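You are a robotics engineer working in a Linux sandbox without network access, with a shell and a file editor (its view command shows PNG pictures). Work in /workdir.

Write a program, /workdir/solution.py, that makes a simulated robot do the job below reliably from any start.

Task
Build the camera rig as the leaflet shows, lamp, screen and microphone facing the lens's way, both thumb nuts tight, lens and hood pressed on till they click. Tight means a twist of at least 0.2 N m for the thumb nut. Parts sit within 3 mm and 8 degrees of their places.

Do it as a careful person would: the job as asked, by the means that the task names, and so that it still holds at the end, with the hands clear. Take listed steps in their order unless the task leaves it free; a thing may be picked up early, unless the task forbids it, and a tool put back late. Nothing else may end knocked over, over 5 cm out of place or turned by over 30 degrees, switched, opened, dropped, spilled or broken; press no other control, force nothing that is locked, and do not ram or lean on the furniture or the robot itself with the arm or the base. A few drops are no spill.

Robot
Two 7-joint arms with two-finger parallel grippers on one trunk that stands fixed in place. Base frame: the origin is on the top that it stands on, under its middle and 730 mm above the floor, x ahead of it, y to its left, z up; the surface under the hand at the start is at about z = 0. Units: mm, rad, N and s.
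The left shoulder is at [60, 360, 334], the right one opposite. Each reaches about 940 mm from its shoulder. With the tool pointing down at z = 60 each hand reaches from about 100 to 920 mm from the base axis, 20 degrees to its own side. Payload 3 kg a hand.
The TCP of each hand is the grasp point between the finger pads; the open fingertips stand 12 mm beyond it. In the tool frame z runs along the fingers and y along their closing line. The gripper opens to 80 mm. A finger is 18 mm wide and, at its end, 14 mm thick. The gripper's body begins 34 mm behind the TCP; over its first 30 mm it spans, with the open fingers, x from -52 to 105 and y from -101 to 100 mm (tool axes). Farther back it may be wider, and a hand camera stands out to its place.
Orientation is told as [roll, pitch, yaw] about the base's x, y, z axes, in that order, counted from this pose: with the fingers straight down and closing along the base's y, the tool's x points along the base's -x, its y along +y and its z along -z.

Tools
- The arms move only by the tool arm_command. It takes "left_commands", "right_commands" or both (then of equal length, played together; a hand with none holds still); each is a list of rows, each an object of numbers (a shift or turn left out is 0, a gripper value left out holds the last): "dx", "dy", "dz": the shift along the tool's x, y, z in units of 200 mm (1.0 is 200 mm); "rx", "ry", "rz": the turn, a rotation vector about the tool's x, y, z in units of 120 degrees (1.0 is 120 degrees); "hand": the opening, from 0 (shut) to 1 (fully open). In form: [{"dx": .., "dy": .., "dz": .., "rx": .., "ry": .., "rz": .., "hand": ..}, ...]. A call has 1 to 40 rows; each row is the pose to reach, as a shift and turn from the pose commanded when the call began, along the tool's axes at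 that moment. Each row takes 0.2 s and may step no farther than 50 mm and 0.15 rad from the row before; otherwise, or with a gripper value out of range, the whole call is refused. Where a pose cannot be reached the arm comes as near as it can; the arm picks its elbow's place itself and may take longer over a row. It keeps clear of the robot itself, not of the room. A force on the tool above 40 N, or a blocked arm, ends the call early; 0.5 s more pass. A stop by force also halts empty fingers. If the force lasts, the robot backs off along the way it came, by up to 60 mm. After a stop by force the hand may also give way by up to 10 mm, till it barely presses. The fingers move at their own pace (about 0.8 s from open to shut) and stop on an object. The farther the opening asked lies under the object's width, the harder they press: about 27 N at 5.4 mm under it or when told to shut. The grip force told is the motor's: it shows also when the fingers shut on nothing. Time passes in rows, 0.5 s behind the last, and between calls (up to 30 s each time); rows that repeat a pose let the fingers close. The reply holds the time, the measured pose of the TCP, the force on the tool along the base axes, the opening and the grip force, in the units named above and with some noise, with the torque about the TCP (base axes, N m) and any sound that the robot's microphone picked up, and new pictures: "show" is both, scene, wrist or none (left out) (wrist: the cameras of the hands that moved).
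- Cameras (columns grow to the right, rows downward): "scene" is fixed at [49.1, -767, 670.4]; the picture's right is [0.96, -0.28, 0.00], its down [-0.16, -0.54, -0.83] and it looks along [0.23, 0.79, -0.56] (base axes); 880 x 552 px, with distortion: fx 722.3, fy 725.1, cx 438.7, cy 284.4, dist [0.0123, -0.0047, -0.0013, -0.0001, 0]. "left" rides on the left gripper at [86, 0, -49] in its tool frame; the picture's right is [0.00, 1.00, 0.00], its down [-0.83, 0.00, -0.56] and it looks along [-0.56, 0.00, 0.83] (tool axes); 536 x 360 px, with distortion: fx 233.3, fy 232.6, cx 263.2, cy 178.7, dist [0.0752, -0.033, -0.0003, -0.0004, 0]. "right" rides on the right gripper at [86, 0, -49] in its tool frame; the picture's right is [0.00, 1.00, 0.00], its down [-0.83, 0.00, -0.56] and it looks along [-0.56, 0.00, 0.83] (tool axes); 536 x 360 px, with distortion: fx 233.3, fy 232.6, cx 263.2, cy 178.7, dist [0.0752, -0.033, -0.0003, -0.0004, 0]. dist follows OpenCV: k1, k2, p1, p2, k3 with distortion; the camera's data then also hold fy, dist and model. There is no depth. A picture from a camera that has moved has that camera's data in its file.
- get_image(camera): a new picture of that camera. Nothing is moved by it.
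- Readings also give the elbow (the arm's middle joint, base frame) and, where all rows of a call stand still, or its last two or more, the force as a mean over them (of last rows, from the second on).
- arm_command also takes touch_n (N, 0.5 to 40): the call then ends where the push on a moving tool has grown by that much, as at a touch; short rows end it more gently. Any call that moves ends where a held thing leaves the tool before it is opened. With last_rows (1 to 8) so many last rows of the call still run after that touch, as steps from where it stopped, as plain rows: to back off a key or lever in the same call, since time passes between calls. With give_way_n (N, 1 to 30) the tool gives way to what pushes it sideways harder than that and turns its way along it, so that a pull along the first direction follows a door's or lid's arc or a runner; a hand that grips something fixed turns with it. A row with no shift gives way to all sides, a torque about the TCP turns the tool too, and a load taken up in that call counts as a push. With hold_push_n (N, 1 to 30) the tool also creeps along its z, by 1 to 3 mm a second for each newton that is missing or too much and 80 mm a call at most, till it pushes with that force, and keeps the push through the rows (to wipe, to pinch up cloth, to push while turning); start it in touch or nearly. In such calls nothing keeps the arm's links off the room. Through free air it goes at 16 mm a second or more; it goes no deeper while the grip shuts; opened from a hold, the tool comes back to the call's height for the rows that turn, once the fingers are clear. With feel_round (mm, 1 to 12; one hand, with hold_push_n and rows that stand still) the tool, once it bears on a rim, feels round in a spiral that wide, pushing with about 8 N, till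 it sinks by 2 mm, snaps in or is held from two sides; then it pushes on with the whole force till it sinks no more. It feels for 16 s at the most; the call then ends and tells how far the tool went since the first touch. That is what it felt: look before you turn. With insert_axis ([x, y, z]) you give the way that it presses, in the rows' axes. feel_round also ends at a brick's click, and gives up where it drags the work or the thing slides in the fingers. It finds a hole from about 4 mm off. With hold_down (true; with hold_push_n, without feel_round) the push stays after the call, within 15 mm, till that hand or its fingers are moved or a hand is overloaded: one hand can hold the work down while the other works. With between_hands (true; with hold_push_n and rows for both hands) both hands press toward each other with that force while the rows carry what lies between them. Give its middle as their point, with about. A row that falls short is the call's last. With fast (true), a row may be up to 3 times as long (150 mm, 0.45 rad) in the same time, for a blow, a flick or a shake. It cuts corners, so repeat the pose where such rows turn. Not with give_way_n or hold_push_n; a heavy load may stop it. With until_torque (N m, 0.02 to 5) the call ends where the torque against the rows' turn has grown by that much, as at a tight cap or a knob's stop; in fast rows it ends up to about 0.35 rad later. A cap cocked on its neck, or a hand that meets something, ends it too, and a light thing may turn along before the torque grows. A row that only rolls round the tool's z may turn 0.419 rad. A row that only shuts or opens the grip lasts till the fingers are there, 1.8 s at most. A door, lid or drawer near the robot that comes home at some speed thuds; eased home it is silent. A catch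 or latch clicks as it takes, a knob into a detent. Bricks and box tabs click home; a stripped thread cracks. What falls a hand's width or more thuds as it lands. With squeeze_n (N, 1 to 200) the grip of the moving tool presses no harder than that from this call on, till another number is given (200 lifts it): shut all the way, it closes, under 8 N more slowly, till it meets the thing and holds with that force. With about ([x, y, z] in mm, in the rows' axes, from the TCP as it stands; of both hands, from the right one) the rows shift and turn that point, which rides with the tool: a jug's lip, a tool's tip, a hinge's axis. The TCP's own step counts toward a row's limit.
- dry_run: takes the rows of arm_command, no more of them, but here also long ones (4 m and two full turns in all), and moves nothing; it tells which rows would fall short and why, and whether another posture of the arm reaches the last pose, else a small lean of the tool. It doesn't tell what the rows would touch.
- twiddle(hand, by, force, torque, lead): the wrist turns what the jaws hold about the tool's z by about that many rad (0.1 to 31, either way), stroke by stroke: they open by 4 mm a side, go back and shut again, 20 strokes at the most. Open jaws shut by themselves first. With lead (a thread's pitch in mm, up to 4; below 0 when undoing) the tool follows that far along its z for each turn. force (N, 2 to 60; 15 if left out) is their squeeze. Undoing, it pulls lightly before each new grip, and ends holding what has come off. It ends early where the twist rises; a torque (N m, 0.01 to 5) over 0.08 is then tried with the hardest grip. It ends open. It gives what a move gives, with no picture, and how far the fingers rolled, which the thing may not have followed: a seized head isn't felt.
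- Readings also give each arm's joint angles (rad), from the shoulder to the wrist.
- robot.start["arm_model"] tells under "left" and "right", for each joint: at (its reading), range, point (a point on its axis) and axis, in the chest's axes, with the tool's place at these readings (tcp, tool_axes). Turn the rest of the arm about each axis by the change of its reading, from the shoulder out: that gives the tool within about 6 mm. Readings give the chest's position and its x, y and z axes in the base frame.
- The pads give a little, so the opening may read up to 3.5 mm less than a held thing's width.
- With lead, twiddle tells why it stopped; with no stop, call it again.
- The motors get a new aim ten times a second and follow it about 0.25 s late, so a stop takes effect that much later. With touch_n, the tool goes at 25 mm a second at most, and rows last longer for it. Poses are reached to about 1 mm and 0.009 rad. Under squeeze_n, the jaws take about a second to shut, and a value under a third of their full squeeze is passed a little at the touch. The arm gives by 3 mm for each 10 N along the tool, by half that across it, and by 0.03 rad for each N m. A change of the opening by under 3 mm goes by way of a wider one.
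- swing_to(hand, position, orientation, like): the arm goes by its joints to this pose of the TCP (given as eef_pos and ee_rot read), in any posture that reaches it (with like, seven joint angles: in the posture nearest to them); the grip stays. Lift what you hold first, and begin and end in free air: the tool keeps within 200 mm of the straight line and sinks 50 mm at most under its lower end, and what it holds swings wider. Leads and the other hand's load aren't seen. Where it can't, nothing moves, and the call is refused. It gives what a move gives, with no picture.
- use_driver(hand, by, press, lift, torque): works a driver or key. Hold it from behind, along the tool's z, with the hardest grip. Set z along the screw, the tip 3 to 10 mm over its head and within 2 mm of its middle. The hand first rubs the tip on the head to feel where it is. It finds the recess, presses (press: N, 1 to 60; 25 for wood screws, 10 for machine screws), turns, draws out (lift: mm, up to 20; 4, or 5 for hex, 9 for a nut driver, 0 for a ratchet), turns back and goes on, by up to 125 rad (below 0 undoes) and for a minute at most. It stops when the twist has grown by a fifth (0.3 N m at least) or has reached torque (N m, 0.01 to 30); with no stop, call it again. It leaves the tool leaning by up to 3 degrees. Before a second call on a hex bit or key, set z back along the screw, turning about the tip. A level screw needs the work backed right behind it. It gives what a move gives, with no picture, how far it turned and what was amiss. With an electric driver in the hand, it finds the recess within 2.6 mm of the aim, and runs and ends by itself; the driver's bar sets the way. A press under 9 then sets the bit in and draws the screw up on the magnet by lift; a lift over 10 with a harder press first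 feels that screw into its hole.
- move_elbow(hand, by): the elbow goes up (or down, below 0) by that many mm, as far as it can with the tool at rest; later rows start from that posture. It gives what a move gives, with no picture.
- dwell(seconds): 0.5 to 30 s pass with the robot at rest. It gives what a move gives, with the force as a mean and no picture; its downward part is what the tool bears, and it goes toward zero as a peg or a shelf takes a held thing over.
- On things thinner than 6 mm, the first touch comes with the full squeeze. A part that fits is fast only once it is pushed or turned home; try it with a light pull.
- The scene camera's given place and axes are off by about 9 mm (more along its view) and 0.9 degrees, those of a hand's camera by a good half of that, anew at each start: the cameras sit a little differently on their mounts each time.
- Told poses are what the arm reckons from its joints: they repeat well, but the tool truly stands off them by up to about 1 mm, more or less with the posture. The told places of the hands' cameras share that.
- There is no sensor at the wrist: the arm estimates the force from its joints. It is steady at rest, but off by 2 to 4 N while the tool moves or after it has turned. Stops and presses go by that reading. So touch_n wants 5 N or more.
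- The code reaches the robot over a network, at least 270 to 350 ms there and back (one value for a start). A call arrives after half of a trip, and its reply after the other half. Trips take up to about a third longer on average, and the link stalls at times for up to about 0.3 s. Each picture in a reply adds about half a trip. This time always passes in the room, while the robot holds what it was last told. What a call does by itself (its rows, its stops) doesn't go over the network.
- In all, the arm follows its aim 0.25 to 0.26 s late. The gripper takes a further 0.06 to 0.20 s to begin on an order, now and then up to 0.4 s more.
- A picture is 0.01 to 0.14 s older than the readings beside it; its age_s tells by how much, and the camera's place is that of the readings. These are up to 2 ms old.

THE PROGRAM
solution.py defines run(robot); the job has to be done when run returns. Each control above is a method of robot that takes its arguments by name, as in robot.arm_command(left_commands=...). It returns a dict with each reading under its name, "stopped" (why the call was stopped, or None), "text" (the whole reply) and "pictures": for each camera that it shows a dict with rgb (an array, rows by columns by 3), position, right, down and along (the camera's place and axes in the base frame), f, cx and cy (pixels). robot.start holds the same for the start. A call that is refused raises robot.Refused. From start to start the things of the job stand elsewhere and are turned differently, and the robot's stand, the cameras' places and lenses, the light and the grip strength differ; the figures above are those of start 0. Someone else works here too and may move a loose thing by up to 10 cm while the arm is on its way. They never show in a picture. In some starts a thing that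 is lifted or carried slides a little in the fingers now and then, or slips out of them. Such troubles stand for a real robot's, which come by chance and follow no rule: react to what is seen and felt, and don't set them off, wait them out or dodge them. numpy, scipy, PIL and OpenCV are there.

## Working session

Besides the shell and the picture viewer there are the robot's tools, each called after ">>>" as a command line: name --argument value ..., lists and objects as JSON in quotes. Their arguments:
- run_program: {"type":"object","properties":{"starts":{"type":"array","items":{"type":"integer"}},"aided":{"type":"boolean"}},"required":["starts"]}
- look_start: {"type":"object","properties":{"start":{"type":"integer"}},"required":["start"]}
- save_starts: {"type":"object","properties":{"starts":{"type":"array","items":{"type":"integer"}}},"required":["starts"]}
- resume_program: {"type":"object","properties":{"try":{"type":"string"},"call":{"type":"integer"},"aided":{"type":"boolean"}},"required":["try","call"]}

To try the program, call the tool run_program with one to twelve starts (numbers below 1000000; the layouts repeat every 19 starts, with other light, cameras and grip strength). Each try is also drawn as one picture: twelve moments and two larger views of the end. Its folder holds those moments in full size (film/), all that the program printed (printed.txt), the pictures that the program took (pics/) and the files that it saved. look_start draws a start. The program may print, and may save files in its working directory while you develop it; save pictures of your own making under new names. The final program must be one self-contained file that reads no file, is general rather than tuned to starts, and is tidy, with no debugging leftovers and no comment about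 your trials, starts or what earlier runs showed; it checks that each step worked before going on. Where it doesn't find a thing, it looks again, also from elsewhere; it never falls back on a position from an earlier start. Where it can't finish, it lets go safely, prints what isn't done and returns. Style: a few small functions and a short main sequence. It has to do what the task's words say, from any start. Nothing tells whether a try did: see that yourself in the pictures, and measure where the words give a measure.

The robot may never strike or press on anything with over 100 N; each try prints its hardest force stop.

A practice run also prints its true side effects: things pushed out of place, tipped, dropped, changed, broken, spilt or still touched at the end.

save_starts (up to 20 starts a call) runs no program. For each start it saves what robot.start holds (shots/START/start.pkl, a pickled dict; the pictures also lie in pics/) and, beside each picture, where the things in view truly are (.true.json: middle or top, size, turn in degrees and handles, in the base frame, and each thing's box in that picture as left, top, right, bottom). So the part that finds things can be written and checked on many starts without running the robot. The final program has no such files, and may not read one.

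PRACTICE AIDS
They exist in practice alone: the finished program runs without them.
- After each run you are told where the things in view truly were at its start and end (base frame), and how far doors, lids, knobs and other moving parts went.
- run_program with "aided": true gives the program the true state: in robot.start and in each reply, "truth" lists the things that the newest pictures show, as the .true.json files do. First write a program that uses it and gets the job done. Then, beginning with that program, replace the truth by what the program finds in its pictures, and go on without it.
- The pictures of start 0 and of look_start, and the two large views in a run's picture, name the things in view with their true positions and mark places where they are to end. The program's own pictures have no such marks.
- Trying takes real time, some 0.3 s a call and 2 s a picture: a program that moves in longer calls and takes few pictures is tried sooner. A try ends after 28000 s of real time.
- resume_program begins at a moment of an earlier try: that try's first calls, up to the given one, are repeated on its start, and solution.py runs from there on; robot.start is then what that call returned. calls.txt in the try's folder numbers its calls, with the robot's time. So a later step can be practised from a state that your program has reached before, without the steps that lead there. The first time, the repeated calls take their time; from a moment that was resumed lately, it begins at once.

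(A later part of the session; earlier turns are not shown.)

```bash
cd /workdir; cat dev/k_hands.py
```

```text
from j_plan import *
# ---------------------------------------------------------------- the leaflet's steps


class Step:
    """A part, what it goes on, its pose there, and how far it slides on along its own -z."""

    def __init__(self, name, host, seat, depth):
        self.name, self.host, self.seat, self.depth = name, host, seat, depth

    def goal(self, bench):
        return bench.named(self.host)[0].pose @ self.seat


STEPS = [
    Step('release plate', 'baseplate', shift(0, -25, 14), 8),
    Step('power bank', 'baseplate', shift(-45, 36, 14), 12),
    Step('camera', 'release plate', shift(z=12), 9),
    Step('memory card', 'camera', shift(40, 0, 44.3), 20),
    Step('battery', 'camera', shift(-40, 0, 34.3), 30),
    Step('side grip', 'baseplate', shift(-76, -25, 14), 105),
    Step('side grip', 'baseplate', shift(76, -25, 14), 105),
    Step('bridge bar', 'baseplate', shift(0, -25, 105), 14),
    Step('thumb nut', 'baseplate', shift(-76, -25, 113), 6),
    Step('thumb nut', 'baseplate', shift(76, -25, 113), 6),
    Step('lens', 'camera', shift(0, -23, 33.2) @ FORWARD, 7),
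    Step('hood', 'lens', shift(z=44), 8),
    Step('shock mount', 'bridge bar', shift(34, 0, 8), 12),
    Step('lamp', 'bridge bar', shift(-24, 0, 8), 12),
    Step('microphone', 'shock mount', shift(0, 1.4, 22), 12),
    Step('filter', 'lamp', shift(0, -13.2, 8), 32),
    Step('windscreen', 'microphone', shift(0, -13, 25.5) @ FORWARD, 30),
    Step('monitor', 'baseplate', shift(55, 38, 125), 12),
]
TIGHT_SPOTS = ('release plate', 'lens', 'hood', 'windscreen')
CLICKING = ('lens', 'hood')
HARD_TO_SEE = ('memory card', 'filter', 'microphone')
ON_STUDS = ('shock mount', 'lamp', 'microphone', 'monitor')
PITCH = 1.25
FREE_RUN = 30  # rad that a nut turns freely, well short of its seat

# ---------------------------------------------------------------- picking up and putting on


class Lost(Trouble):
    """A thing is not where it was thought to be."""

    def __init__(self, thing):
        super().__init__(f'the {thing.name} is not where it was')
        self.thing = thing


def enter(bench, stop, laden):
    """Brings the hand to the outer end of its way in to a stop. The stop is shunned till the visit has worked."""
    arm = stop.arm
    bench.park(bench.other(arm))
    arm.shunned.append(stop.pose)
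    if not arm.travel(stop.postures[1 + laden], bench.obstacles(arm)):
        raise Trouble(f'the {arm.side} arm finds no clear way')
    arm.way_back = [moved(stop.pose, offset) for offset in (stop.laden if laden else stop.empty)]


def leave(arm, way):
    arm.shunned.pop()
    arm.way_back = [moved(arm.aim, offset) for offset in way]
    arm.back_out()


def check_grip(arm):
    if arm.is_empty():
        raise Lost(arm.held)


def confirm(bench, part, view):
    """Fits a standing part to a close view; if it fits badly, tries farther off."""
    start, tried = part.local, []
    for spread, reach in ((2.5, 16), (10, 50), (10, 50)):
        part.local = start
        hunt(on_table(part), [part], [view], bench.things, np.array([1, 1, 0, 0, 0, 1.5 * (part.name not in ROUND)]) * spread, reach)
        tried.append((settle(part, [view], bench.things, (4, 2, 2), 400, (0,)) - 0.1 * bool(tried), part.local))
        if tried[0][0] > 0.75:
            break
    belief, part.local = max(tried, key=lambda t: t[0])
    log('close-up', part.name, [round(t[0].item(), 2) for t in tried], gap(start, part.local)[[0, 1, 5]])  # dev
    if belief < 0.55:
        part.local = start
        raise Lost(part)


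def check_neighbours(bench, view):
    """Makes sure that the loose parts near the hand stand where they did."""
    for part in bench.things:
        if part.name in SHAPES and part not in bench.rig() and part.parent is None and np.linalg.norm(part.centre - view.tool[:3, 3]) < 220:
            start = part.local
            support, part.local = fit([on_table(part, (3, 3, 0, 0, 0, 2))], [view], bench.things, (4, 2), 120, unseen=1)[0], start
            if support < 0.25:
                log('neighbour', part.name, support)  # dev
                raise Lost(part)


def pick(bench, part, stop):
    arm, before = stop.arm, part.pose
    log('===== pick', part.name, arm.side, f'w{stop.hold.width} tilt {np.degrees(np.arcsin(stop.hold.pose[2, 0])):.0f} cost {stop.cost:.1f}')  # dev
    arm.set_opening(stop.opening)
    enter(bench, stop, False)
    arm.reach(arm.way_back[0])
    view = bench.look(arm)
    confirm(bench, part, view)
    check_neighbours(bench, view)
    if np.abs(gap(before, part.pose)).max() > 6:
        arm.shunned.pop()
        raise Trouble(f'the {part.name} has moved')
    pose = part.pose @ inv(before) @ stop.pose
    arm.reach(moved(pose, 0.6 * stop.empty[0]), pose, step=5, touch_n=9)
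    arm.set_opening(0)
    log('opening', arm.opening, stop.hold.width)  # dev
    hold = Hold(inv(part.pose) @ pose, arm.opening) if stop.askew and arm.opening > stop.hold.width + 1.5 else stop.hold
    if not -4.5 < arm.opening - hold.width < 2.5 or arm.opening < 0.3 * hold.width:
        arm.set_opening(stop.opening)
        raise Lost(part)
    if part.shape is IN_HOLDER.get(part.name):
        bench.things.append(Thing('holder', Shape(HOLDERS[part.name]), part.pose))
    part.shape = SHAPES[part.name]
    take_hold(arm, part, hold, nudge(gap(arm.pose, pose) * [1, 0, 1, 0, 1, 0]) @ inv(hold.pose))
    leave(arm, stop.laden)
    check_grip(arm)


def take_hold(arm, part, hold, grip):
    part.parent, part.local = arm, grip
    arm.held, arm.hold, arm.grip, arm.load = part, hold, grip, carried(cover(part.shape), inv(hold.pose))


def in_hand(arm, share=1.0):
    """How the held part may differ from its grip, as far as the pads let it; the microphone can roll between them."""
    rolls = 3 * share * (arm.held.name == 'microphone')
    return Leeway(arm.held, (share, 0.15, 0.8 * share, 0.4 + rolls, share, 0.4 + rolls / 3), inv(arm.grip), arm.grip)


def across(views):
    """How the pictures after the first, which the other arm took, may be off."""
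    return [Leeway(view, (1, 1, 1, 0.15, 0.15, 0.15), anchor=np.eye(4)) for view in views[1:]]


def likeliest_grip(bench, arm, views):
    """Tries the held part where it was gripped and slid from there. Returns how well the best is borne out, and how far that is off."""
    part, start, tried = arm.held, arm.grip, []
    for spread, reach, doubt in ((0, 0, 0), (2, 18, 0.06), (6, 40, 0.12), (12, 60, 0.12)):
        part.local = arm.grip = start
        if spread:
            hunt(in_hand(arm), [part], views, bench.things, spread * np.array([1, 0, 1, part.name == 'microphone', 1.4, 0]), reach)
            arm.grip = part.local
        belief = fit([in_hand(arm), *across(views)], views, bench.things, (4, 2))[0] + 0.6 * colour_match(part, views, bench.things)
        tried.append((belief - doubt if spread else max(belief, 0.4), part.local))
        if spread and max(t[0] for t in tried) > 0.85:
            break
    arm.grip, (belief, part.local) = start, max(tried, key=lambda t: t[0])
    log('grip', len(views), [round(float(t[0]), 2) for t in tried], gap(inv(start), inv(part.local))[[0, 2, 4]])  # dev
    return belief, np.abs(gap(inv(start), inv(part.local))).max()


def gauge_grip(bench, arm, wary=False):
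    """Finds how the part sits in the fingers, in doubt with the other hand's camera as well. Returns the pictures."""
    part, views = arm.held, [bench.look(arm)]
    belief, off = likeliest_grip(bench, arm, views)
    if wary or belief < 0.62 or off > 2:
        views += look_across(bench, arm)
        likeliest_grip(bench, arm, views)
    arm.grip = part.local
    if np.abs(gap(inv(part.local), arm.hold.pose)).max() > 3.5:
        take_hold(arm, part, Hold(inv(part.local), arm.hold.width), part.local)
        raise Trouble(f'the {part.name} has slid in the fingers')
    return views


def play_of(part):
    """How a fitted part may sit on its host."""
    yaw = 0 if part.name in ROUND else 2 if part.name in ON_STUDS else 0.6
    return Leeway(part, (0.25, 0.25, 0.1, 0.15, 0.15, yaw), anchor=part.seat)


def gauge_rig(bench, views, spread=3, extra=()):
    """Fits the rig, which may be about spread mm off, to close views, together with the extra leeways."""
    base, *fitted = sorted(bench.rig(), key=lambda thing: len(thing.lineage()))
    start = shift(*base.pose[:2, 3]) @ turn(Z, heading(base.pose))
    stand = Leeway(base, (3 + spread, 3 + spread, 0.6, 0.1, 0.1, 1 + spread / 3), anchor=start)
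    if spread:
        hunt(stand, bench.rig(), views, bench.things, (spread, spread, 0.5, 0, 0, spread / 3), 20 + 2 * spread)
    mounts = [Leeway(mount, (0.8, 0.8, 0.8, 0.15, 0.15, 0.15), anchor=mount.seat) for mount in {view.mount for view in views}]
    support = fit([stand, *map(play_of, fitted), *extra, *mounts], views, bench.things, (4, 2, 2))
    log('rig', support.round(2), 'base', stand.strayed().round(1), 'mount', mounts[0].strayed().round(1), *[e.strayed().round(1) for e in extra])  # dev
    if support[:1 + len(fitted)].max() < 0.5:
        for mount in mounts:
            mount.item.local = mount.anchor
        raise Lost(base)


def line_up(bench, arm, host, hover, wary):
    """Brings the held part from the end of its way in to a pose on its host, as the hand cameras see both."""
    part, views = arm.held, gauge_grip(bench, arm, wary)
    gauge_rig(bench, views, 3, [in_hand(arm), *across(views)])
    check_neighbours(bench, views[0])
    arm.grip = part.local
    grip = in_hand(arm, 0.25 if views[1:] else 0.8)
    if np.abs(gap(arm.aim, arm.way_back[0])).max() > 1:
        arm.reach(arm.way_back[0])
    for _ in range(3):
        arm.ease_to(host.pose @ hover @ inv(part.local))
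        gauge_rig(bench, [bench.look(arm)], 0, [grip])
        off = gap(host.pose @ hover, part.pose)
        log('off', off.round(1))  # dev
        if np.abs(off).max() < 1.5:
            break
    arm.ease_to(host.pose @ hover @ inv(part.local))


def insert(arm, step, goal, may_feel):
    """Slides the held part home; if it bears on the rim, the hand may feel for the opening. True if it is home."""
    axis, replies = goal[:3, 2], []

    def to_go():
        return gap(goal, arm.held.pose)[2]

    def push(till, stride, force):
        replies.append(arm.move(moved(arm.aim, -axis * (to_go() - till)), step=stride, touch_n=force))
        log('push', f'{till:.0f}', gap(goal, arm.held.pose).round(1), 'TOUCH' * bool(replies[-1]['stopped']), replies[-1].get('heard') or '')  # dev

    push(step.depth - 5, 1, 6)
    if to_go() > step.depth - 3 and may_feel:
        replies.append(arm.follow([arm.aim] * 2, hold_push_n=10, feel_round=3, insert_axis=(-axis @ arm.aim[:3, :3]).tolist()))
        log('felt', gap(goal, arm.held.pose).round(1), replies[-1]['stopped'], replies[-1].get('heard') or '')  # dev
    if to_go() > step.depth - 2.7 or np.abs(gap(goal, arm.held.pose)[3:]).max() > 4:
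        return False
    if to_go() > 6:
        push(3, 3, 8)
    push(-9, 1, 18 if step.name in CLICKING else 12)
    clicked = any('snap' in str(reply.get('heard')) for reply in replies)
    return clicked or (-5.5 < to_go() < min(step.depth / 2 - 0.5, 4.5) and step.name not in CLICKING)


def wrench(arm, torque):
    """One stroke with the hardest grip; True if it meets that torque. It starts open, so that the wrist's friction is not taken for the nut's."""
    arm.roll(np.clip(-1.4 - arm.q[6], -3, 0), 0.4)
    arm.roll(0.2, 0.2)
    arm.set_opening(0)
    check_grip(arm)
    stopped = arm.roll(2.4, 0.2, until_torque=torque)['stopped']
    arm.set_opening(arm.hold.width + 12)
    return bool(stopped)


def screw_on(arm, step, goal):
    """Sets the held nut on its rod, runs it down and tightens it. True if it is tight; if not, it is held again."""
    arm.move(moved(arm.aim, -12 * Z), step=1, touch_n=6)
    start, turned, met = arm.aim[:3, 3], 0, 0
    log('on rod', gap(goal, arm.held.pose).round(1))  # dev
    for _ in range(4):
        if turned < FREE_RUN:
            turned += arm.twiddle(by=min(16, FREE_RUN + 3 - turned), lead=PITCH, torque=0.3)['fingers rolled']
            arm.reach(frame(start - (1 + turned * PITCH / (2 * np.pi)) * Z, arm.aim[:3, :3]))
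    for _ in range(16 * (turned >= FREE_RUN)):
        met = met + 1 if wrench(arm, 0.25) else 0
        if met == 2:
            wrench(arm, 0.4)
            log('tight after', _)  # dev
            return True
    for _ in range(2 * (turned < FREE_RUN)):
        arm.twiddle(by=-turned / 2 - 3, lead=-PITCH)
    arm.set_opening(0)
    return False


def let_go(arm, stop):
    arm.held, arm.load = None, arm.load[:0]
    arm.set_opening(max(stop.opening, arm.opening))
    leave(arm, stop.empty)


def put_on(bench, arm, step):
    """Takes the held part to the rig and fits it."""
    part, host = arm.held, bench.named(step.host)[0]
    stop = cheapest(places_for(bench, part, step, [arm.hold]))
    if stop is None:
        raise Trouble(f'the {part.name} cannot be put on as it is held')
    seat = inv(host.pose) @ stop.part_pose
    enter(bench, stop, True)
    for attempt in range(4):
        check_grip(arm)
        line_up(bench, arm, host, seat @ shift(z=step.depth + 4), attempt or part.name in HARD_TO_SEE)
        save(bench, '_hover')  # dev
        goal, off_centre = host.pose @ seat, np.hypot(*arm.hold.pose[:2, 3]) > 13
        if screw_on(arm, step, goal) if part.name == 'thumb nut' else insert(arm, step, goal, attempt or not off_centre):
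            break
        check_grip(arm)
        if not arm.gets_to(frame(arm.way_back[0][:3, 3], arm.aim[:3, :3]), step=3, touch_n=12):
            print(f'The {part.name} holds fast, but was not felt to be home.')
            break
    else:
        raise Trouble(f'the {part.name} does not go on')
    part.parent, part.local, part.seat = host, step.seat, step.seat
    let_go(arm, stop)
    check_seated(bench, part, step, [bench.look(arm)])


def seating(bench, part, step, views):
    """Tries a fitted part at several heights over its seat. Returns how well the best is borne out, and how far it is off the seat."""
    part.local, tried, spins = step.seat, [], part.name not in ROUND
    gauge_rig(bench, views)
    for share in (0, 0.5, 1):
        part.local = step.seat @ shift(z=share * step.depth)
        loose = Leeway(part, (1, 1, 0.7, 0.5, 0.5, 3 * spins))
        hunt(loose, [part], views, bench.things, (1, 1, 1, 0, 0, 2 * spins))
        tried.append((fit([loose], views, bench.things, (3, 2))[0] + 0.3 * colour_match(part, views, bench.things) - 0.08 * bool(share), part.local))
    belief, part.local = max(tried, key=lambda t: t[0])
    log('seated', part.name, *[f'{t[0]:.2f}' for t in tried], gap(step.seat, part.local).round(1))  # dev
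    return belief, gap(step.seat, part.local)


def check_seated(bench, part, step, views):
    """Makes sure that a part sits in its place; if not, it counts as loose again."""
    for _ in range(2):
        belief, off = seating(bench, part, step, views)
        if (belief > 0.42 and np.linalg.norm(off[:3]) < 2.7) or part.name in ('thumb nut', *CLICKING):
            part.local = step.seat @ turn(Z, np.clip(off[5], -5, 5))
            return gauge_rig(bench, views, 0)
        views = views[:1] + look_round(bench, part.centre, 170)
    part.parent, part.local = None, part.pose
    raise Trouble(f'the {part.name} is not home') if belief > 0.42 else Lost(part)


def put_down(bench, arm, targets):
    """Stands the held part on the table, at the first of the targets (sets of poses) where it can."""
    part = arm.held
    stop = next(filter(None, (cheapest(stops_at(bench, part, poses, [arm.hold], 14, 24)) for poses in targets)), None)
    if stop is None:
        raise Stuck(f'there is no room to put the {part.name} down')
    enter(bench, stop, True)
    check_grip(arm)
    gauge_grip(bench, arm)
    pose = stop.part_pose @ inv(part.local)
    arm.reach(arm.way_back[0])
    arm.reach(moved(pose, 6 * Z), step=5, touch_n=9)
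    arm.move(moved(pose, -5 * Z), step=1, touch_n=6)
    log('put down', gap(stop.part_pose, part.pose).round(1))  # dev
    part.parent, part.local = None, shift(*part.pose[:2, 3]) @ turn(Z, heading(part.pose))
    let_go(arm, stop)
    confirm(bench, part, bench.look(arm))


def put_away(bench, arm):
    put_down(bench, arm, (spot @ SPINS[::2] for spot in free_spots(bench, arm.held)))
```

```bash
cd /workdir; cat dev/l_steps.py; cat dev/harness.py dev/stub.py dev/build.py
```

```text
from k_hands import *
# ---------------------------------------------------------------- making room for a step


def clear_way(bench, part, step=None, depth=0):
    """Moves one thing that keeps the part from being picked up or put on, or else the part itself."""
    others, options = loose_parts(bench, part), holds(part)
    square = picks_of(bench, part, options, others)
    ends = [note_blockers(square or awkward_picks(bench, part, others), others)]
    if step and square:
        ends.append(note_blockers(places_for(bench, part, step, options, others), others))
        if not ends[1]:
            return tow_rig(bench, lambda pose: has_room(imagined(bench, pose), step), part)
    if depth > 2 or (not ends[0] and np.linalg.norm(part.centre - bench.named('baseplate')[0].centre) > 220):
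        raise Stuck(f'no hand gets at the {part.name}')
    if not ends[0]:
        return tow_rig(bench, lambda pose: is_free(imagined(bench, pose, part), part), part)
    stops = len(ends) > 1 and best_pair(*ends) or [cheapest(end) for end in ends]
    blockers = [thing for stop in stops for thing in stop.blockers]
    if not square and not blockers:
        log('##### askew', part.name)  # dev
        pick(bench, part, stops[0])
        return put_away(bench, stops[0].arm)
    nearest = min(others, key=lambda thing: min(np.linalg.norm(thing.centre - stop.pose[:3, 3]) for stop in stops))
    set_aside(bench, min(blockers, key=lambda thing: -thing.centre[2], default=nearest), depth=depth + 1)


def move_to(bench, part, targets, depth=0):
    """Carries a part to the first of the targets (sets of poses on the table) that it can be carried to."""
    options = holds(part)
    picks = picks_of(bench, part, options)
    if not picks:
        clear_way(bench, part, depth=depth)
        return move_to(bench, part, targets, depth)
    options = list({stop.hold: None for stop in sorted(picks, key=lambda stop: stop.cost)})[:12]
    for poses in targets:
        pair = best_pair(picks, stops_at(bench, part, poses, options, 14, 24))
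        if pair:
            pick(bench, part, pair[0])
            return put_down(bench, pair[0].arm, [pair[1].part_pose[None]])
    raise Stuck(f'there is no room for the {part.name}')


def set_aside(bench, part, places=(), depth=0):
    """Moves a part to a free spot; with places, turned so that it can be carried from there to one of them."""
    def targets():
        options = list({stop.hold: None for stop in sorted(places, key=lambda stop: stop.cost)})[:6]
        for spot in free_spots(bench, part):
            onward = places and best_pair(stops_at(bench, part, spot @ SPINS[::2], options, 14, 24), places)
            if onward or not places:
                yield onward[0].part_pose @ symmetries(part.name) if onward else spot @ SPINS[::3]

    log('##### set aside', part.name, len(places))  # dev
    move_to(bench, part, targets(), depth)


def arrange(bench, step):
    """Moves things till a part for the step can be carried to its seat in one go. Returns that part and where to pick it."""
    for _ in range(8):
        parts = [part for part in bench.named(step.name) if part.parent is None]
        options = holds(parts[0])
        places = {part: places_for(bench, part, step, options) for part in parts}
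        picks = {part: picks_of(bench, part, options) for part in parts}
        pairs = {part: best_pair(picks[part], places[part]) for part in parts}
        part = min(parts, key=lambda part: sum(stop.cost for stop in pairs[part]) if pairs[part] else 1e3 - bool(picks[part]))
        if pairs[part]:
            return part, pairs[part][0]
        if picks[part] and places[part] and part.name not in HOLDERS:
            set_aside(bench, part, places[part])
        else:
            clear_way(bench, part, step)
    raise Stuck(f'the way of the {step.name} stays blocked')


def imagined(bench, base_pose, but=None):
    """A copy of the bench to think with, the rig at another pose; one thing may be shared."""
    trial, twins = copy.copy(bench), {thing: thing if thing is but else copy.copy(thing) for thing in bench.things}
    trial.things = list(twins.values())
    for twin in trial.things:
        twin.parent = twins.get(twin.parent, twin.parent)
    trial.named('baseplate')[0].local = base_pose
    return trial


def built_in_thought(trial, steps):
    """Gives each step with the loose parts for it; then one of them counts as fitted."""
    for step in steps:
        parts = [part for part in trial.named(step.name) if part.parent is None]
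        yield step, parts
        parts[0].parent, parts[0].local, parts[0].shape = trial.named(step.host)[0], step.seat, SHAPES[step.name]


def has_room(trial, step):
    """Whether a step, and those after it that need most room, can be done once the loose parts are out of the way."""
    return all(places_for(trial, parts[0], later, holds(parts[0]), loose_parts(trial))
               for later, parts in built_in_thought(trial, STEPS[STEPS.index(step):]) if later is step or later.name in TIGHT_SPOTS)


def is_free(trial, part):
    """Whether a hand gets at a part once the other loose ones are out of the way."""
    return picks_of(trial, part, holds(part), loose_parts(trial)) or awkward_picks(trial, part, loose_parts(trial))


def rescue_parts(bench):
    """Sets aside the parts that no hand could get at once the rig has grown beside them."""
    base = bench.named('baseplate')[0]
    trial, shut_in = imagined(bench, base.pose), {}
    for _, parts in built_in_thought(trial, STEPS):
        for part in parts:
            if part.name not in HOLDERS and np.linalg.norm(part.centre - base.centre) < 220 and not picks_of(trial, part, holds(part), loose_parts(trial)):
                shut_in[bench.things[trial.things.index(part)]] = True
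    log('##### shut in', [part.name for part in shut_in])  # dev
    for part in shut_in:
        set_aside(bench, part)


# ---------------------------------------------------------------- towing the rig, which is too heavy to carry

POST = np.array([55, 38, 0])


def trail(pose, bearing, length):
    """Poses of the baseplate as its post is drawn along a bearing and its far corner drags behind."""
    post, yaw, poses = apply(pose, POST), heading(pose), []
    for _ in range(0, length + 1, 5):
        poses.append(shift(*post[:2]) @ turn(Z, yaw) @ shift(*-POST))
        post = post + 5 * turn(Z, bearing)[:3, 0]
        yaw += np.degrees(5 / 160 * np.sin(np.radians(bearing - yaw) - np.arctan2(POST[1], POST[0])))
    return np.array(poses)


def tow_routes(bench):
    """Trails that keep the rig off the furniture and the robot, with the loose parts in their way; the easiest first."""
    base, loose, routes = bench.named('baseplate')[0], loose_parts(bench), []
    fixed = bench.obstacles(bench.arms[0], loose + bench.rig())
    body = np.vstack([carried(cover(thing.shape)[::3], inv(base.pose) @ thing.pose) for thing in bench.rig()] + [balls(span(-100, 100, 7), (-60, 60), 8, 1)])
    body, front = body[body[:, 2] > 7], balls(span(-40, 40, 20), span(-170, -70, 20), (50, 110), 5)
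    for aside, length in itertools.product(span(-120, 120, 15), (40, 70, 100, 130, 160, 190)):
        poses = trail(base.pose, heading(base.pose) + 35 + aside, length)
        rooms, swept = fixed.hand_room(poses[::2], body), cKDTree(apply(poses[::2], body[:, :3]).reshape(-1, 3))
        from_trunk = min(swept.query(arm.chain.points[0] * [1, 1, 0])[0] for arm in bench.arms)
        if (rooms > np.minimum(rooms[0] - 2, 6)).all() and from_trunk > 125:
            blockers = [part for part in loose if swept.query(part.points()[::5], distance_upper_bound=14)[0].min() < 14]
            effort = len(blockers) + length / 100 + (aside / 85) ** 2 + max(0, 190 - from_trunk) / 25
            routes.append((effort - fixed.hand_room(poses[-1:], front)[0] / 8, poses, blockers))
    return [route[1:] for route in sorted(routes, key=lambda route: route[0])]


def tow_stop(bench, poses):
    """The best stop at the post from which the arm can follow the whole trail."""
    base = bench.named('baseplate')[0]
    for stop in sorted(stops_at(bench, base, poses[:1], holds(base, TILTS[3:-3]), 14, 0, lifted=False), key=lambda stop: stop.cost):
        arm, obstacles = stop.arm, bench.obstacles(stop.arm, bench.rig(), parked=True)
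        q, ok = arm.chain.solve(poses @ stop.hold.pose, np.tile(stop.postures[0], (len(poses), 1)))
        if ok.all() and arm.chain.slack(q).min() > 0.15 and obstacles.arm_room(arm.chain, q, hand_balls(stop.opening)).min() > 0:
            return stop


def tow(bench, stop, poses):
    """Draws the rig along by its post, pulling up so that the table bears less of it."""
    arm, base = stop.arm, bench.named('baseplate')[0]
    log('===== tow', arm.side, poses[0, :2, 3], heading(poses[0]), poses[-1, :2, 3], heading(poses[-1]))  # dev
    arm.set_opening(stop.opening)
    enter(bench, stop, False)
    arm.reach(arm.way_back[0])
    gauge_rig(bench, [bench.look(arm)])
    way = base.pose @ inv(poses[0]) @ poses @ stop.hold.pose
    arm.reach(moved(way[0], 0.6 * stop.empty[0]), way[0], step=5, touch_n=9)
    arm.set_opening(0)
    arm.move(*moved(way, 6 * Z), step=5)
    arm.move(moved(arm.aim, (way[0, 2, 3] - arm.aim[2, 3]) * Z))
    end = arm.pose @ inv(stop.hold.pose)
    base.local = shift(*end[:2, 3]) @ turn(Z, heading(end))
    arm.set_opening(stop.opening + 10)
    leave(arm, stop.empty @ (way[0, :3, :3] @ arm.aim[:3, :3].T))
    gauge_rig(bench, [bench.look(arm)] + look_round(bench, base.centre, 220), 12)


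def tow_rig(bench, suits, part):
    """Clears a route and tows the rig to a place that suits the work on a part."""
    for poses, blockers in tow_routes(bench):
        stop = suits(poses[-1]) and tow_stop(bench, poses)
        if stop:
            log('##### tow route', [blocker.name for blocker in blockers])  # dev
            bench.kept_free = poses
            try:
                for blocker in blockers:
                    set_aside(bench, blocker)
            except Stuck:
                continue
            finally:
                bench.kept_free = poses[:0]
            return tow(bench, stop, poses)
    raise Stuck(f'the rig leaves no room for the {part.name}')
"""dev only: logging robot proxy, checkpoints"""
import sys; sys.path.insert(0,'/workdir/dev')
import os
os.environ.setdefault('OMP_NUM_THREADS','1'); os.environ.setdefault('OPENBLAS_NUM_THREADS','1')
import pickle,time,resource,numpy as np,cv2
cv2.setNumThreads(1)
np.set_printoptions(precision=2,suppress=True,linewidth=200)
class Proxy:
    def __init__(s,robot,n=0): s._r=robot; s.n=n; s.start=robot.start; s.Refused=robot.Refused; s.clock=0; s.log=LOG[0]=open('calls.log','a',buffering=1)
    def __getstate__(s): return dict(n=s.n)
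    def __setstate__(s,d): s.__dict__.update(d)
    def __getattr__(s,k):
        if k.startswith('_'): raise AttributeError(k)
        f=getattr(s._r,k)
        def call(**a):
            s.n+=1
            short={q:(len(v) if q.endswith('commands') else np.round(v,2).tolist() if isinstance(v,(list,float)) else v) for q,v in a.items() if q not in('like','orientation')}
            try: r=f(**a)
            except Exception as e:
                s.log.write(f'{s.n} {k} {short} REFUSED {e}\n'); raise
            side=a.get('hand') or ('left' if 'left_commands' in a else 'right')
            if 'clock' in r:
                s.clock=r['clock']
                extra={q:v for q,v in r.items() if not q.startswith(('left','right','chest')) and q not in('clock','text','pictures','truth','stopped')}
                s.log.write(f"{s.n} t{r['clock']:.0f} {k} {short} -> {np.array(r[side+'_eef_pos'])} F{np.array(r[side+'_force'])} M{np.array(r[side+'_wrist_torque'])} o{r[side+'_opening']} g{r[side+'_gripper_force']} {r['stopped'] or ''} {extra or ''}\n")
                open('texts.log','a').write(f"--- {s.n}\n{r['text']}\n")
            else: s.log.write(f'{s.n} {k} {short}\n')
            return r
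        return call
def save(bench,tag=''):
    for a in bench.arms: a.reply={k:v for k,v in a.reply.items() if k!='pictures'}
    pickle.dump(bench,open(f'ck_{bench.robot.n:04d}{tag}.pkl','wb'))
def load(path,robot=None):
    bench=pickle.load(open(path,'rb'))
    if not hasattr(bench,'stands'):
        import i_bench; bench.stands=np.zeros((0,3))
        if bench.named('leaflet'): i_bench.note_walls(bench); bench.clutter=bench.clutter[bench.clutter[:,0]<-bench.bounds[1,3]-140]
    if not hasattr(bench,'lost'): bench.lost=[]
    if robot is not None:
        bench.robot=Proxy(robot,bench.robot.n)
        for a in bench.arms: a.robot=bench.robot
    return bench
def mem(): return resource.getrusage(resource.RUSAGE_SELF).ru_maxrss//1024

LOG=[None]
def log(*a):
    if LOG[0] is not None: LOG[0].write('      # '+' '.join(f'{x:.2f}' if isinstance(x,float) else str(x) for x in a)+'\n')
def snapshot(bench,arm,picture,hidden):
    os.makedirs('views',exist_ok=True); T=bench.things
    things=[(t.name,len(t.shape.solids),t.local,None if t.parent is None else T.index(t.parent) if t.parent in T else t.parent.side) for t in T]
    pickle.dump(dict(side=arm.side,pic={k:v for k,v in picture.items() if k!='rgb'},png=cv2.imencode('.png',picture['rgb'])[1],pose=arm.pose,opening=arm.opening,hidden=hidden,
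        mount=arm.mount.local,things=things,poses={a.side:a.pose for a in bench.arms}),open(f'views/{bench.robot.n:04d}.pkl','wb'))

RESUME=[None]
def begin(bench,to_do,G):
    robot=bench.robot
    if robot.start['clock']>0:
        path=min(RESUME,key=lambda p:abs(max(a.reply['clock'] for a in load(p).arms)-robot.start['clock']))
        bench=load(path,robot)
        for t in bench.things:
            if t.name in G['SHAPES']: t.shape=G['IN_HOLDER'][t.name] if t.name in G['IN_HOLDER'] and len(t.shape.solids)==2 else G['SHAPES'][t.name]
        G['explore']=lambda b:None
        if hasattr(bench,'done'): G['rescue_parts']=lambda b:None
        return bench,to_do[getattr(bench,'done',0):]
    bench.robot=Proxy(robot)
    for a in bench.arms: a.robot=bench.robot
    return bench,to_do
import sys; sys.path.insert(0,'/workdir/dev')
from harness import *
from m_main import *
"""joins the dev modules into one file: build.py OUT"""
import glob,re,sys
out=[]
for f in sorted(glob.glob('/workdir/dev/[a-m]_*.py')):
    out.append('\n'.join(l for l in open(f).read().split('\n') if not l.endswith('# dev') and not re.match(r'from [a-m]_\w+ import \*',l)).strip('\n'))
head='''"""Builds the camera rig as its leaflet shows.

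The hand cameras survey the table and known shapes are fitted to the pictures. Each part is then picked up, gauged in the
fingers, lined up on its host, pushed or screwed home by feel, and looked at again. Units are mm and degrees.
"""
'''
open(sys.argv[1],'w').write(head+'\n\n\n'.join(out)+'\n')
```

```bash
cd /workdir; for d in runs/025_* runs/020_* runs/016_*; do n=$(grep -c -i "slip\|left the tool\|leaves" $d/calls.log 2>/dev/null); echo "$d $n"; done; grep -h -i "slip\|left the\|no longer" runs/02*/calls.log runs/01*/calls.log | cut -c1-260 | head -40
```

```text
runs/025_start23 0
runs/025_start25 0
runs/025_start26 1
runs/025_start27 1
runs/025_start31 0
runs/025_start38 1
runs/025_start43 1
runs/025_start47 1
runs/020_start19 2
runs/020_start20 1
runs/020_start21 5
runs/020_start22 0
runs/020_start24 3
runs/020_start28 0
runs/020_start30 1
runs/020_start33 3
runs/016_start0 2
runs/016_start1 0
runs/016_start10 0
runs/016_start14 0
runs/016_start3 0
runs/016_start9 0
390 t1182 twiddle {'hand': 'left', 'by': 16, 'lead': 1.25, 'torque': 0.35} -> [476.4 129.5 129.1] F[-0.2  1.  -0.8] M[-0.21 -0.1  -0.06] o40.1 g0.0 it turns too hard, or the strokes slip, at about 0.31 N m {'fingers rolled': 10.734, 'strokes': 6}
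      # twiddled [-0.8 -0.3 -8. ] 7.80 10.73 it turns too hard, or the strokes slip, at about 0.31 N m
280 t942 arm_command {'left_commands': 21} -> [392.8   3.1 146.3] F[-1.   0.7 -0.2] M[-0.17  0.19 -0.15] o0.0 g14.6 stopped in row 17 (left hand): the held thing left the tool; the commanded pose is now the measured one {'stopped in row 17 (left hand)': 'the h
358 t917 twiddle {'hand': 'left', 'by': 16, 'lead': 1.25, 'torque': 0.35} -> [383.8  25.8 129.9] F[-0.6 -0.2 -0.6] M[ 0.16  0.11 -0.08] o40.3 g0.0 it turns too hard, or the strokes slip, at about 0.30 N m {'fingers rolled': 13.631, 'strokes': 7}
      # twiddled [-0.5  0.  -7.2] 7.80 13.63 it turns too hard, or the strokes slip, at about 0.30 N m
360 t968 twiddle {'hand': 'left', 'by': 16, 'lead': 1.25, 'torque': 0.35} -> [383.3  26.4 130.7] F[-0.7 -1.  -1.3] M[ 0.31  0.14 -0.16] o40.9 g0.0 it turns too hard, or the strokes slip, at about 0.28 N m {'fingers rolled': 9.198, 'strokes': 5}
      # twiddled [-1.   0.6 -6.4] 7.80 9.20 it turns too hard, or the strokes slip, at about 0.28 N m
366 t1112 arm_command {'left_commands': 15} -> [384.4  25.5 144. ] F[-0.4 -0.5 -1.2] M[ 0.13 -0.01 -0.16] o0.0 g14.9 stopped in row 11 (left hand): the held thing left the tool; the commanded pose is now the measured one {'stopped in row 11 (left hand)': 'the 
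256 t502 swing_to {'hand': 'right', 'position': [457.99, -80.98, 161.39]} -> [275.3  64.6 100.3] F[ 0.8 -0.5  1. ] M[ 0.12 -0.05  0.03] o0.0 g21.5 stopped (right hand): the held thing left the tool; the commanded pose is now the measured one {'stopped (right h
288 t726 twiddle {'hand': 'right', 'by': 16, 'lead': 1.25, 'torque': 0.35} -> [457.  -80.9 129.4] F[-0.9 -0.2 -0.6] M[ 0.13 -0.29  0.14] o40.5 g0.0 it turns too hard, or the strokes slip, at about 0.34 N m {'fingers rolled': 6.51, 'strokes': 5}
      # twiddled [ 0.1 -0.2 -7.4] 7.66 6.51 it turns too hard, or the strokes slip, at about 0.34 N m
286 t914 arm_command {'left_commands': 15} -> [320.4 -15.2 150.9] F[-1.4  0.4 -2. ] M[-0.11  0.02 -0.05] o0.0 g22.8 stopped in row 15 (left hand): the held thing left the tool; the commanded pose is now the measured one {'stopped in row 15 (left hand)': 'the h
269 t698 twiddle {'hand': 'left', 'by': 16, 'lead': 1.25, 'torque': 0.35} -> [ 301.5 -173.8  131.6] F[-1.7 -0.3 -0.4] M[ 0.03 -0.06  0.04] o40.0 g0.0 it turns too hard, or the strokes slip, at about 0.32 N m {'fingers rolled': 8.098, 'strokes': 6}
      # twiddled [ 0.5  0.1 -5.4] 7.80 8.10 it turns too hard, or the strokes slip, at about 0.32 N m
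281 t912 swing_to {'hand': 'left', 'position': [301.15, -173.87, 161.19]} -> [ 302.9 -174.6  163.9] F[-0.8  3.   0.4] M[-1.22  0.31  0.19] o0.0 g23.4 stopped (left hand): the held thing left the tool; the commanded pose is now the measured one {'stops so far':
445 t1119 arm_command {'left_commands': 5} -> [ 413.7 -224.1  126.1] F[-0.2 -0.5 -0.4] M[-0.11 -0.21 -0.11] o0.0 g18.4 stopped in row 5 (left hand): the held thing left the tool; the commanded pose is now the measured one {'stopped in row 5 (left hand)': 'the 
232 t463 arm_command {'left_commands': 3} -> [154.2 -99.5  38.7] F[-1.6 -1.4 -1. ] M[ 0.2  -0.16 -0.11] o0.0 g15.7 stopped in row 3 (left hand): the held thing left the tool; the commanded pose is now the measured one {'stopped in row 3 (left hand)': 'the held
59 t124 swing_to {'hand': 'right', 'position': [299.25, 173.48, 137.13]} -> [295.6 174.2 136. ] F[-1.2  1.3  0.2] M[-0.09 -0.13  0.34] o0.0 g29.4 stopped (right hand): the held thing left the tool; the commanded pose is now the measured one {'heard': 'thud', '
254 t513 swing_to {'hand': 'right', 'position': [458.46, -79.85, 161.65]} -> [275.3  66.1 110.9] F[ 1.5 -1.3  0.8] M[0.19 0.23 0.02] o0.0 g23.2 stopped (right hand): the held thing left the tool; the commanded pose is now the measured one {'stopped (right hand
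107 t224 swing_to {'hand': 'right', 'position': [442.63, -112.15, 235.08]} -> [ 442.5 -112.5  235.9] F[ 0.9 -1.9  1. ] M[ 0.03  0.22 -0.1 ] o0.0 g27.2 stopped (right hand): the held thing left the tool; the commanded pose is now the measured one {'heard': 'thu
57 t124 swing_to {'hand': 'right', 'position': [294.11, 113.25, 332.28]} -> [350.3 130.7 264.4] F[-0.6 -0.8  1.8] M[ 0.   -0.1   0.02] o0.0 g21.0 stopped (right hand): the held thing left the tool; the commanded pose is now the measured one {'stopped (right ha
      # !!!!! the right arm does not get through: stopped (right hand): the held thing left the tool; the commanded pose is now the measured one
```

```bash
cd /workdir; cat /tmp/ed.py; cat dev/cl.sh dev/raw.sh; cat /tmp/sh2.py; cat dev/replay.py; cat dev/simplan.py; cat /tmp/why2.py
```

```text
def sub(f,a,b,n=1):
    f='/workdir/dev/'+f; s=open(f).read(); assert s.count(a)>=1,(f,a); open(f,'w').write(s.replace(a,b) if n==0 else s.replace(a,b,n))
def cut(f,a,b,new):
    "replace from the start of a up to (not including) b"
    f='/workdir/dev/'+f; s=open(f).read(); i=s.index(a); j=s.index(b,i+1) if b else len(s); open(f,'w').write(s[:i]+new+s[j:])
#!/bin/bash
grep -E "^ +#|passed its limit|left the tool|REFUSED|thud|blocked|short" "$1/calls.log" | grep -vE "${3:-NOTHING}" | sed -E "s/arm_command //; s/'(left|right)_commands'/rows/; s/ M\[[^]]*\]//; s/\(the readings are from after the stop\)//; s/; the commanded pose [^{]*//; s/the force on the tool changed by as much as was asked/TOUCH/; s/stopped in //; s/\((left|right) hand\)//; s/ +/ /g; s/\[ /[/g; s/'//g; s/^ # //; s/-0\. /0 /g; s/\. / /g; s/-0\.\]/0]/g; s/\.\]/]/g; s/ +/ /g" | cut -c1-${2:-200}
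#!/bin/bash
# raw.sh RUN from to [width]
awk -v a=$2 -v b=$3 '/^[0-9]/{n=$1} n>=a && n<=b' /workdir/runs/$1/calls.log | sed -E "s/arm_command //; s/'(left|right)_commands'/rows/; s/\(the readings are from after the stop\)//; s/; the commanded pose [^{]*//; s/the force on the tool changed by as much as was asked/TOUCH/; s/stopped in //; s/\((left|right) hand\)//; s/\{'stops so far[^}]*\}//; s/ +/ /g; s/\[ /[/g; s/'//g" | cut -c1-${4:-170}
import sys; sys.path.insert(0,'/workdir/dev')
from replay import *
# usage: sh2.py run:n:name ...   zoomed overlay on one thing
ims=[]
for a in sys.argv[1:]:
    r,n,name=a.split(':'); s=Shot(r if '_' in r else '016_start'+r,int(n))
    t=s.held if name=='held' else min((t for t in s.things if t.name.startswith(name)),key=lambda t:np.linalg.norm(t.centre-s.arm.pose[:3,3]))
    im=overlay(s.view,[t],s.things,half=max(t.shape.radius*1.1,32),n=400); cv2.putText(im,a,(3,14),0,.5,(255,0,0),1); ims.append(im)
sheet(ims,3)
from harness import *
from devlib import *
from m_main import *
class Shot:
    def __init__(s,run,n):
        d=pickle.load(open(f'/workdir/runs/{run}/views/{n:04d}.pkl','rb')); s.d=d; s.n=n
        s.arms={k:FakeArm(k,d['mount']) for k in d['poses']}
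        for k,a in s.arms.items(): a.pose=d['poses'][k]
        s.arm=s.arms[d['side']]; pic=dict(d['pic'],rgb=cv2.imdecode(d['png'],1))
        s.view=mkview(s.arm,pic,d['pose'],d['opening'],d['hidden']); s.things=[]
        for name,ns,local,parent in d['things']:
            shape=LEAFLET if name=='leaflet' else Shape(HOLDERS['filter']) if name=='holder' else IN_HOLDER[name] if name in IN_HOLDER and ns==2 else SHAPES[name]
            s.things.append(Thing(name,shape,local))
        for t,(_,_,_,p) in zip(s.things,d['things']): t.parent=None if p is None else s.arms[p] if isinstance(p,str) else s.things[p]
        s.held=next((t for t in s.things if t.parent is s.arm),None)
        s.rig=[t for t in s.things if t.lineage()[-1].name=='baseplate']; s.base=s.rig[0] if s.rig else None
    def named(s,n): return [t for t in s.things if t.name==n]
    def nominal(s):
        for t in s.rig[1:]:
            t.local=min((seat for n,seat in [(x.name,x.seat) for x in STEPS] if n==t.name),key=lambda T:np.linalg.norm(T[:3,3]-t.local[:3,3]))
    def draw(s,things=None,z=1.6,crop=(70,30,466,330)):
        v=s.view; im=(255*np.clip(v.image*.5,0,1)**.6).astype(np.uint8); x0,y0,x1,y1=crop
        M=np.array([[-z,0,z*x1],[0,-z,z*y1]],float); im=cv2.warpAffine(im,M,(int(z*(x1-x0)),int(z*(y1-y0))),flags=cv2.INTER_CUBIC)
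        for t in (s.rig+[s.held]*(s.held is not None) if things is None else things):
            m=Match(v,t,s.things,2,1500)
            for p,o,w in zip(m.pixels,m.offsets,m.weights/np.maximum(m.expected,1e-6)):
                q=M@np.r_[p,1]; cv2.circle(im,(int(q[0]*8),int(q[1]*8)),5,(0,255,0) if w>.3 and abs(o)<.6 else (255,255,0) if w>.3 else (255,0,255),-1,8,3)
        cv2.putText(im,str(s.n),(3,14),0,.5,(255,0,0),1); return im
def shots(run): return [int(os.path.basename(f)[:4]) for f in sorted(glob.glob(f'/workdir/runs/{run}/views/*.pkl'))]
"""offline: plan all steps on the saved layouts, teleporting the parts"""
from harness import *
from devlib import *
import l_steps
from l_steps import *
def offline(s):
    real=[f for f in sorted(glob.glob('/workdir/runs/0[2-9]*_start*/ck_*explored.pkl')) if int(f.split('start')[1].split('/')[0])%19==s]
    b=load(real[-1] if real else f'/tmp/bench{s}.pkl')
    b.kept_free=np.zeros((0,4,4))
    for a in b.arms: a.shunned=[]
    for t in b.things:
        if t.name in SHAPES: t.shape=IN_HOLDER.get(t.name,SHAPES[t.name])
    L=b.things[0].pose
    if len(b.named('leaflet'))<2: b.things.append(Thing('leaflet',LEAFLET,shift(468 if s in (8,11) else 518,L[1,3]-665)@turn(Y,30)))
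    note_walls(b); b.clutter=b.clutter[b.clutter[:,0]<(-b.bounds[1,3]-130 if real else 440)]
    b.parked={a:a.spheres() for a in b.arms}
    return b
def tag(stop): return f'{stop.arm.side[0]}w{stop.hold.width:.0f}t{np.degrees(np.arcsin(stop.hold.pose[2,0])):.0f}'
out=[]
def pick(b,part,stop): stop.arm.held=part; out.append(f'[{part.name}:{tag(stop)}')
def put_down(b,arm,targets): arm.held.local=targets[0][0]; out.append(f'->{arm.held.local[:2,3].round()}]')
def tow(b,stop,poses):
    b.named('baseplate')[0].local=poses[-1]; out.append(f'[TOW {tag(stop)} {5*len(poses)-5}mm -> {poses[-1,:2,3].round()} {heading(poses[-1]):.0f}]')
def put_away(b,arm):
    out.append('ASKEW'); put_down(b,arm,[next(free_spots(b,arm.held))[None]])
l_steps.pick,l_steps.put_down,l_steps.tow,l_steps.put_away=pick,put_down,tow,put_away
def play(s,upto=99):
    b=offline(s); base=b.named('baseplate')[0]; out.clear(); t0=time.time()
    try: rescue_parts(b)
    except Trouble as e: out.append(f'**ROOM {e}**')
    out.append(f'({time.time()-t0:.0f}s)')
    for step in STEPS[:upto]:
        try:
            part,stop=arrange(b,step)
            if stop.cost>1.6: out.append(f'{step.name[:7]}:{tag(stop)}/{stop.cost:.1f}')
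        except Trouble as e: out.append(f'**{step.name}: {e}**'); part=[p for p in b.named(step.name) if p.parent is None][0]
        if step.name=='thumb nut':
            ob=b.obstacles(b.arms[0],[part]); h=[h for h in holds(part) if h.pose[2,2]<-.998][0]; r=clearance(ob,step.goal(b)@SPINS@h.pose,42).min()
            if r<3: out.append(f'nut spin room {r:.0f}')
        if part.name in HOLDERS: b.things.append(Thing('holder',Shape(HOLDERS[part.name]),part.pose))
        part.parent,part.local,part.shape=b.named(step.host)[0],step.seat,SHAPES[part.name]
    print(s,base.pose[:2,3].round(),round(heading(base.pose)),f'{time.time()-t0:.0f}s',' '.join(out),flush=True)
    return b
if __name__=='__main__':
    for s in map(int,sys.argv[1:]): play(s)
import sys; sys.path.insert(0,'/workdir/dev')
from simplan import *
def why(b,part,options,wider,yaws,without):
    ob=b.obstacles(b.arms[0],[part,*without],parked=True); sp=cover(SHAPES[part.name]); n=[0,0,0]; stops=[]; best=(-99,)
    poses=part.pose@symmetries(part.name)
    for hold in options:
        op=min(80,hold.width+wider); load=carried(sp,inv(hold.pose)); pivot=shift(*hold.pose[:2,3])
        T=np.vstack([poses@pivot@turn(Z,y)@inv(pivot) for y in yaws]); c=clearance(ob,T@hold.pose,op)
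        best=max(best,(round(c.max(),1),round(np.degrees(np.arcsin(hold.pose[2,0]))),round(heading(T[c.argmax()]))))
        for P in T[c>.2]:
            n[0]+=1; pose=P@hold.pose
            e=way_out(ob,pose,-pose[:3,2],56,op) or way_out(ob,pose,Z,56,op); n[1]+=bool(e)
            l=e and (way_out(ob,pose,P[:3,2],24,op,load) or way_out(ob,pose,unit(.3*Z-pose[:3,2]),56,hold.width,load))
            if l: stops.append(Stop(hold,P,op,load,e,l))
    print('   best',best,'fits',n[0],'empty',n[1],'ways',len(stops),end=' ')
    for arm in b.arms if stops else ():
        o=b.obstacles(arm,[part,*without],parked=True); G=np.array([s.pose for s in stops]); seeds=arm.chain.seeds(G)
        q,ok=arm.chain.solve(np.repeat(G,6,0),seeds.reshape(-1,7),18,.5); ok&=arm.chain.slack(q)>.06; q=q[ok]
        print('|',arm.side,'ik',ok.sum(),end=' ')
        if not len(q): continue
        T,links=arm.chain.link_balls(q); shape=HAND_BALLS[::6]
        rough=np.concatenate([links,np.c_[apply(T,WIDE_HAND[:,:3]),np.tile(WIDE_HAND[:,3:],(len(q),1,1))]],1)
        g=[o.hand_room(T,shape),o.room(links[:,3:,:3],links[0,3:,3])-12]
        for own,oth,be in ((rough[:,3:],o.spheres[None],22),(rough[:,12:],arm.chain.trunk_balls()[None],8),(rough[:,12:],links[:,:4],-20)):
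            g.append((np.linalg.norm(own[:,:,None,:3]-oth[:,None,:,:3],axis=-1)-own[:,:,None,3]-oth[:,None,:,3]).min((1,2))-be)
        g=np.array(g).T; k=g.min(1).argmax(); print('best gaps(hand,links,other,trunk,self)',g[k].round(),'n ok',(g.min(1)>-8).sum(),'final',len(list(reachable(arm,o,stops))),end=' ')
    print()
for arg in sys.argv[1:]:
    s,name=arg.split(':'); b=offline(int(s))
    for part in b.things:
        if part.name.startswith(name):
            print(part.name,part.pose[:3,3]); options=holds(part,span(-72,72,12))+holds(part,span(-72,72,12),8)
            why(b,part,options,10,(0,-5,5),loose_parts(b))
```

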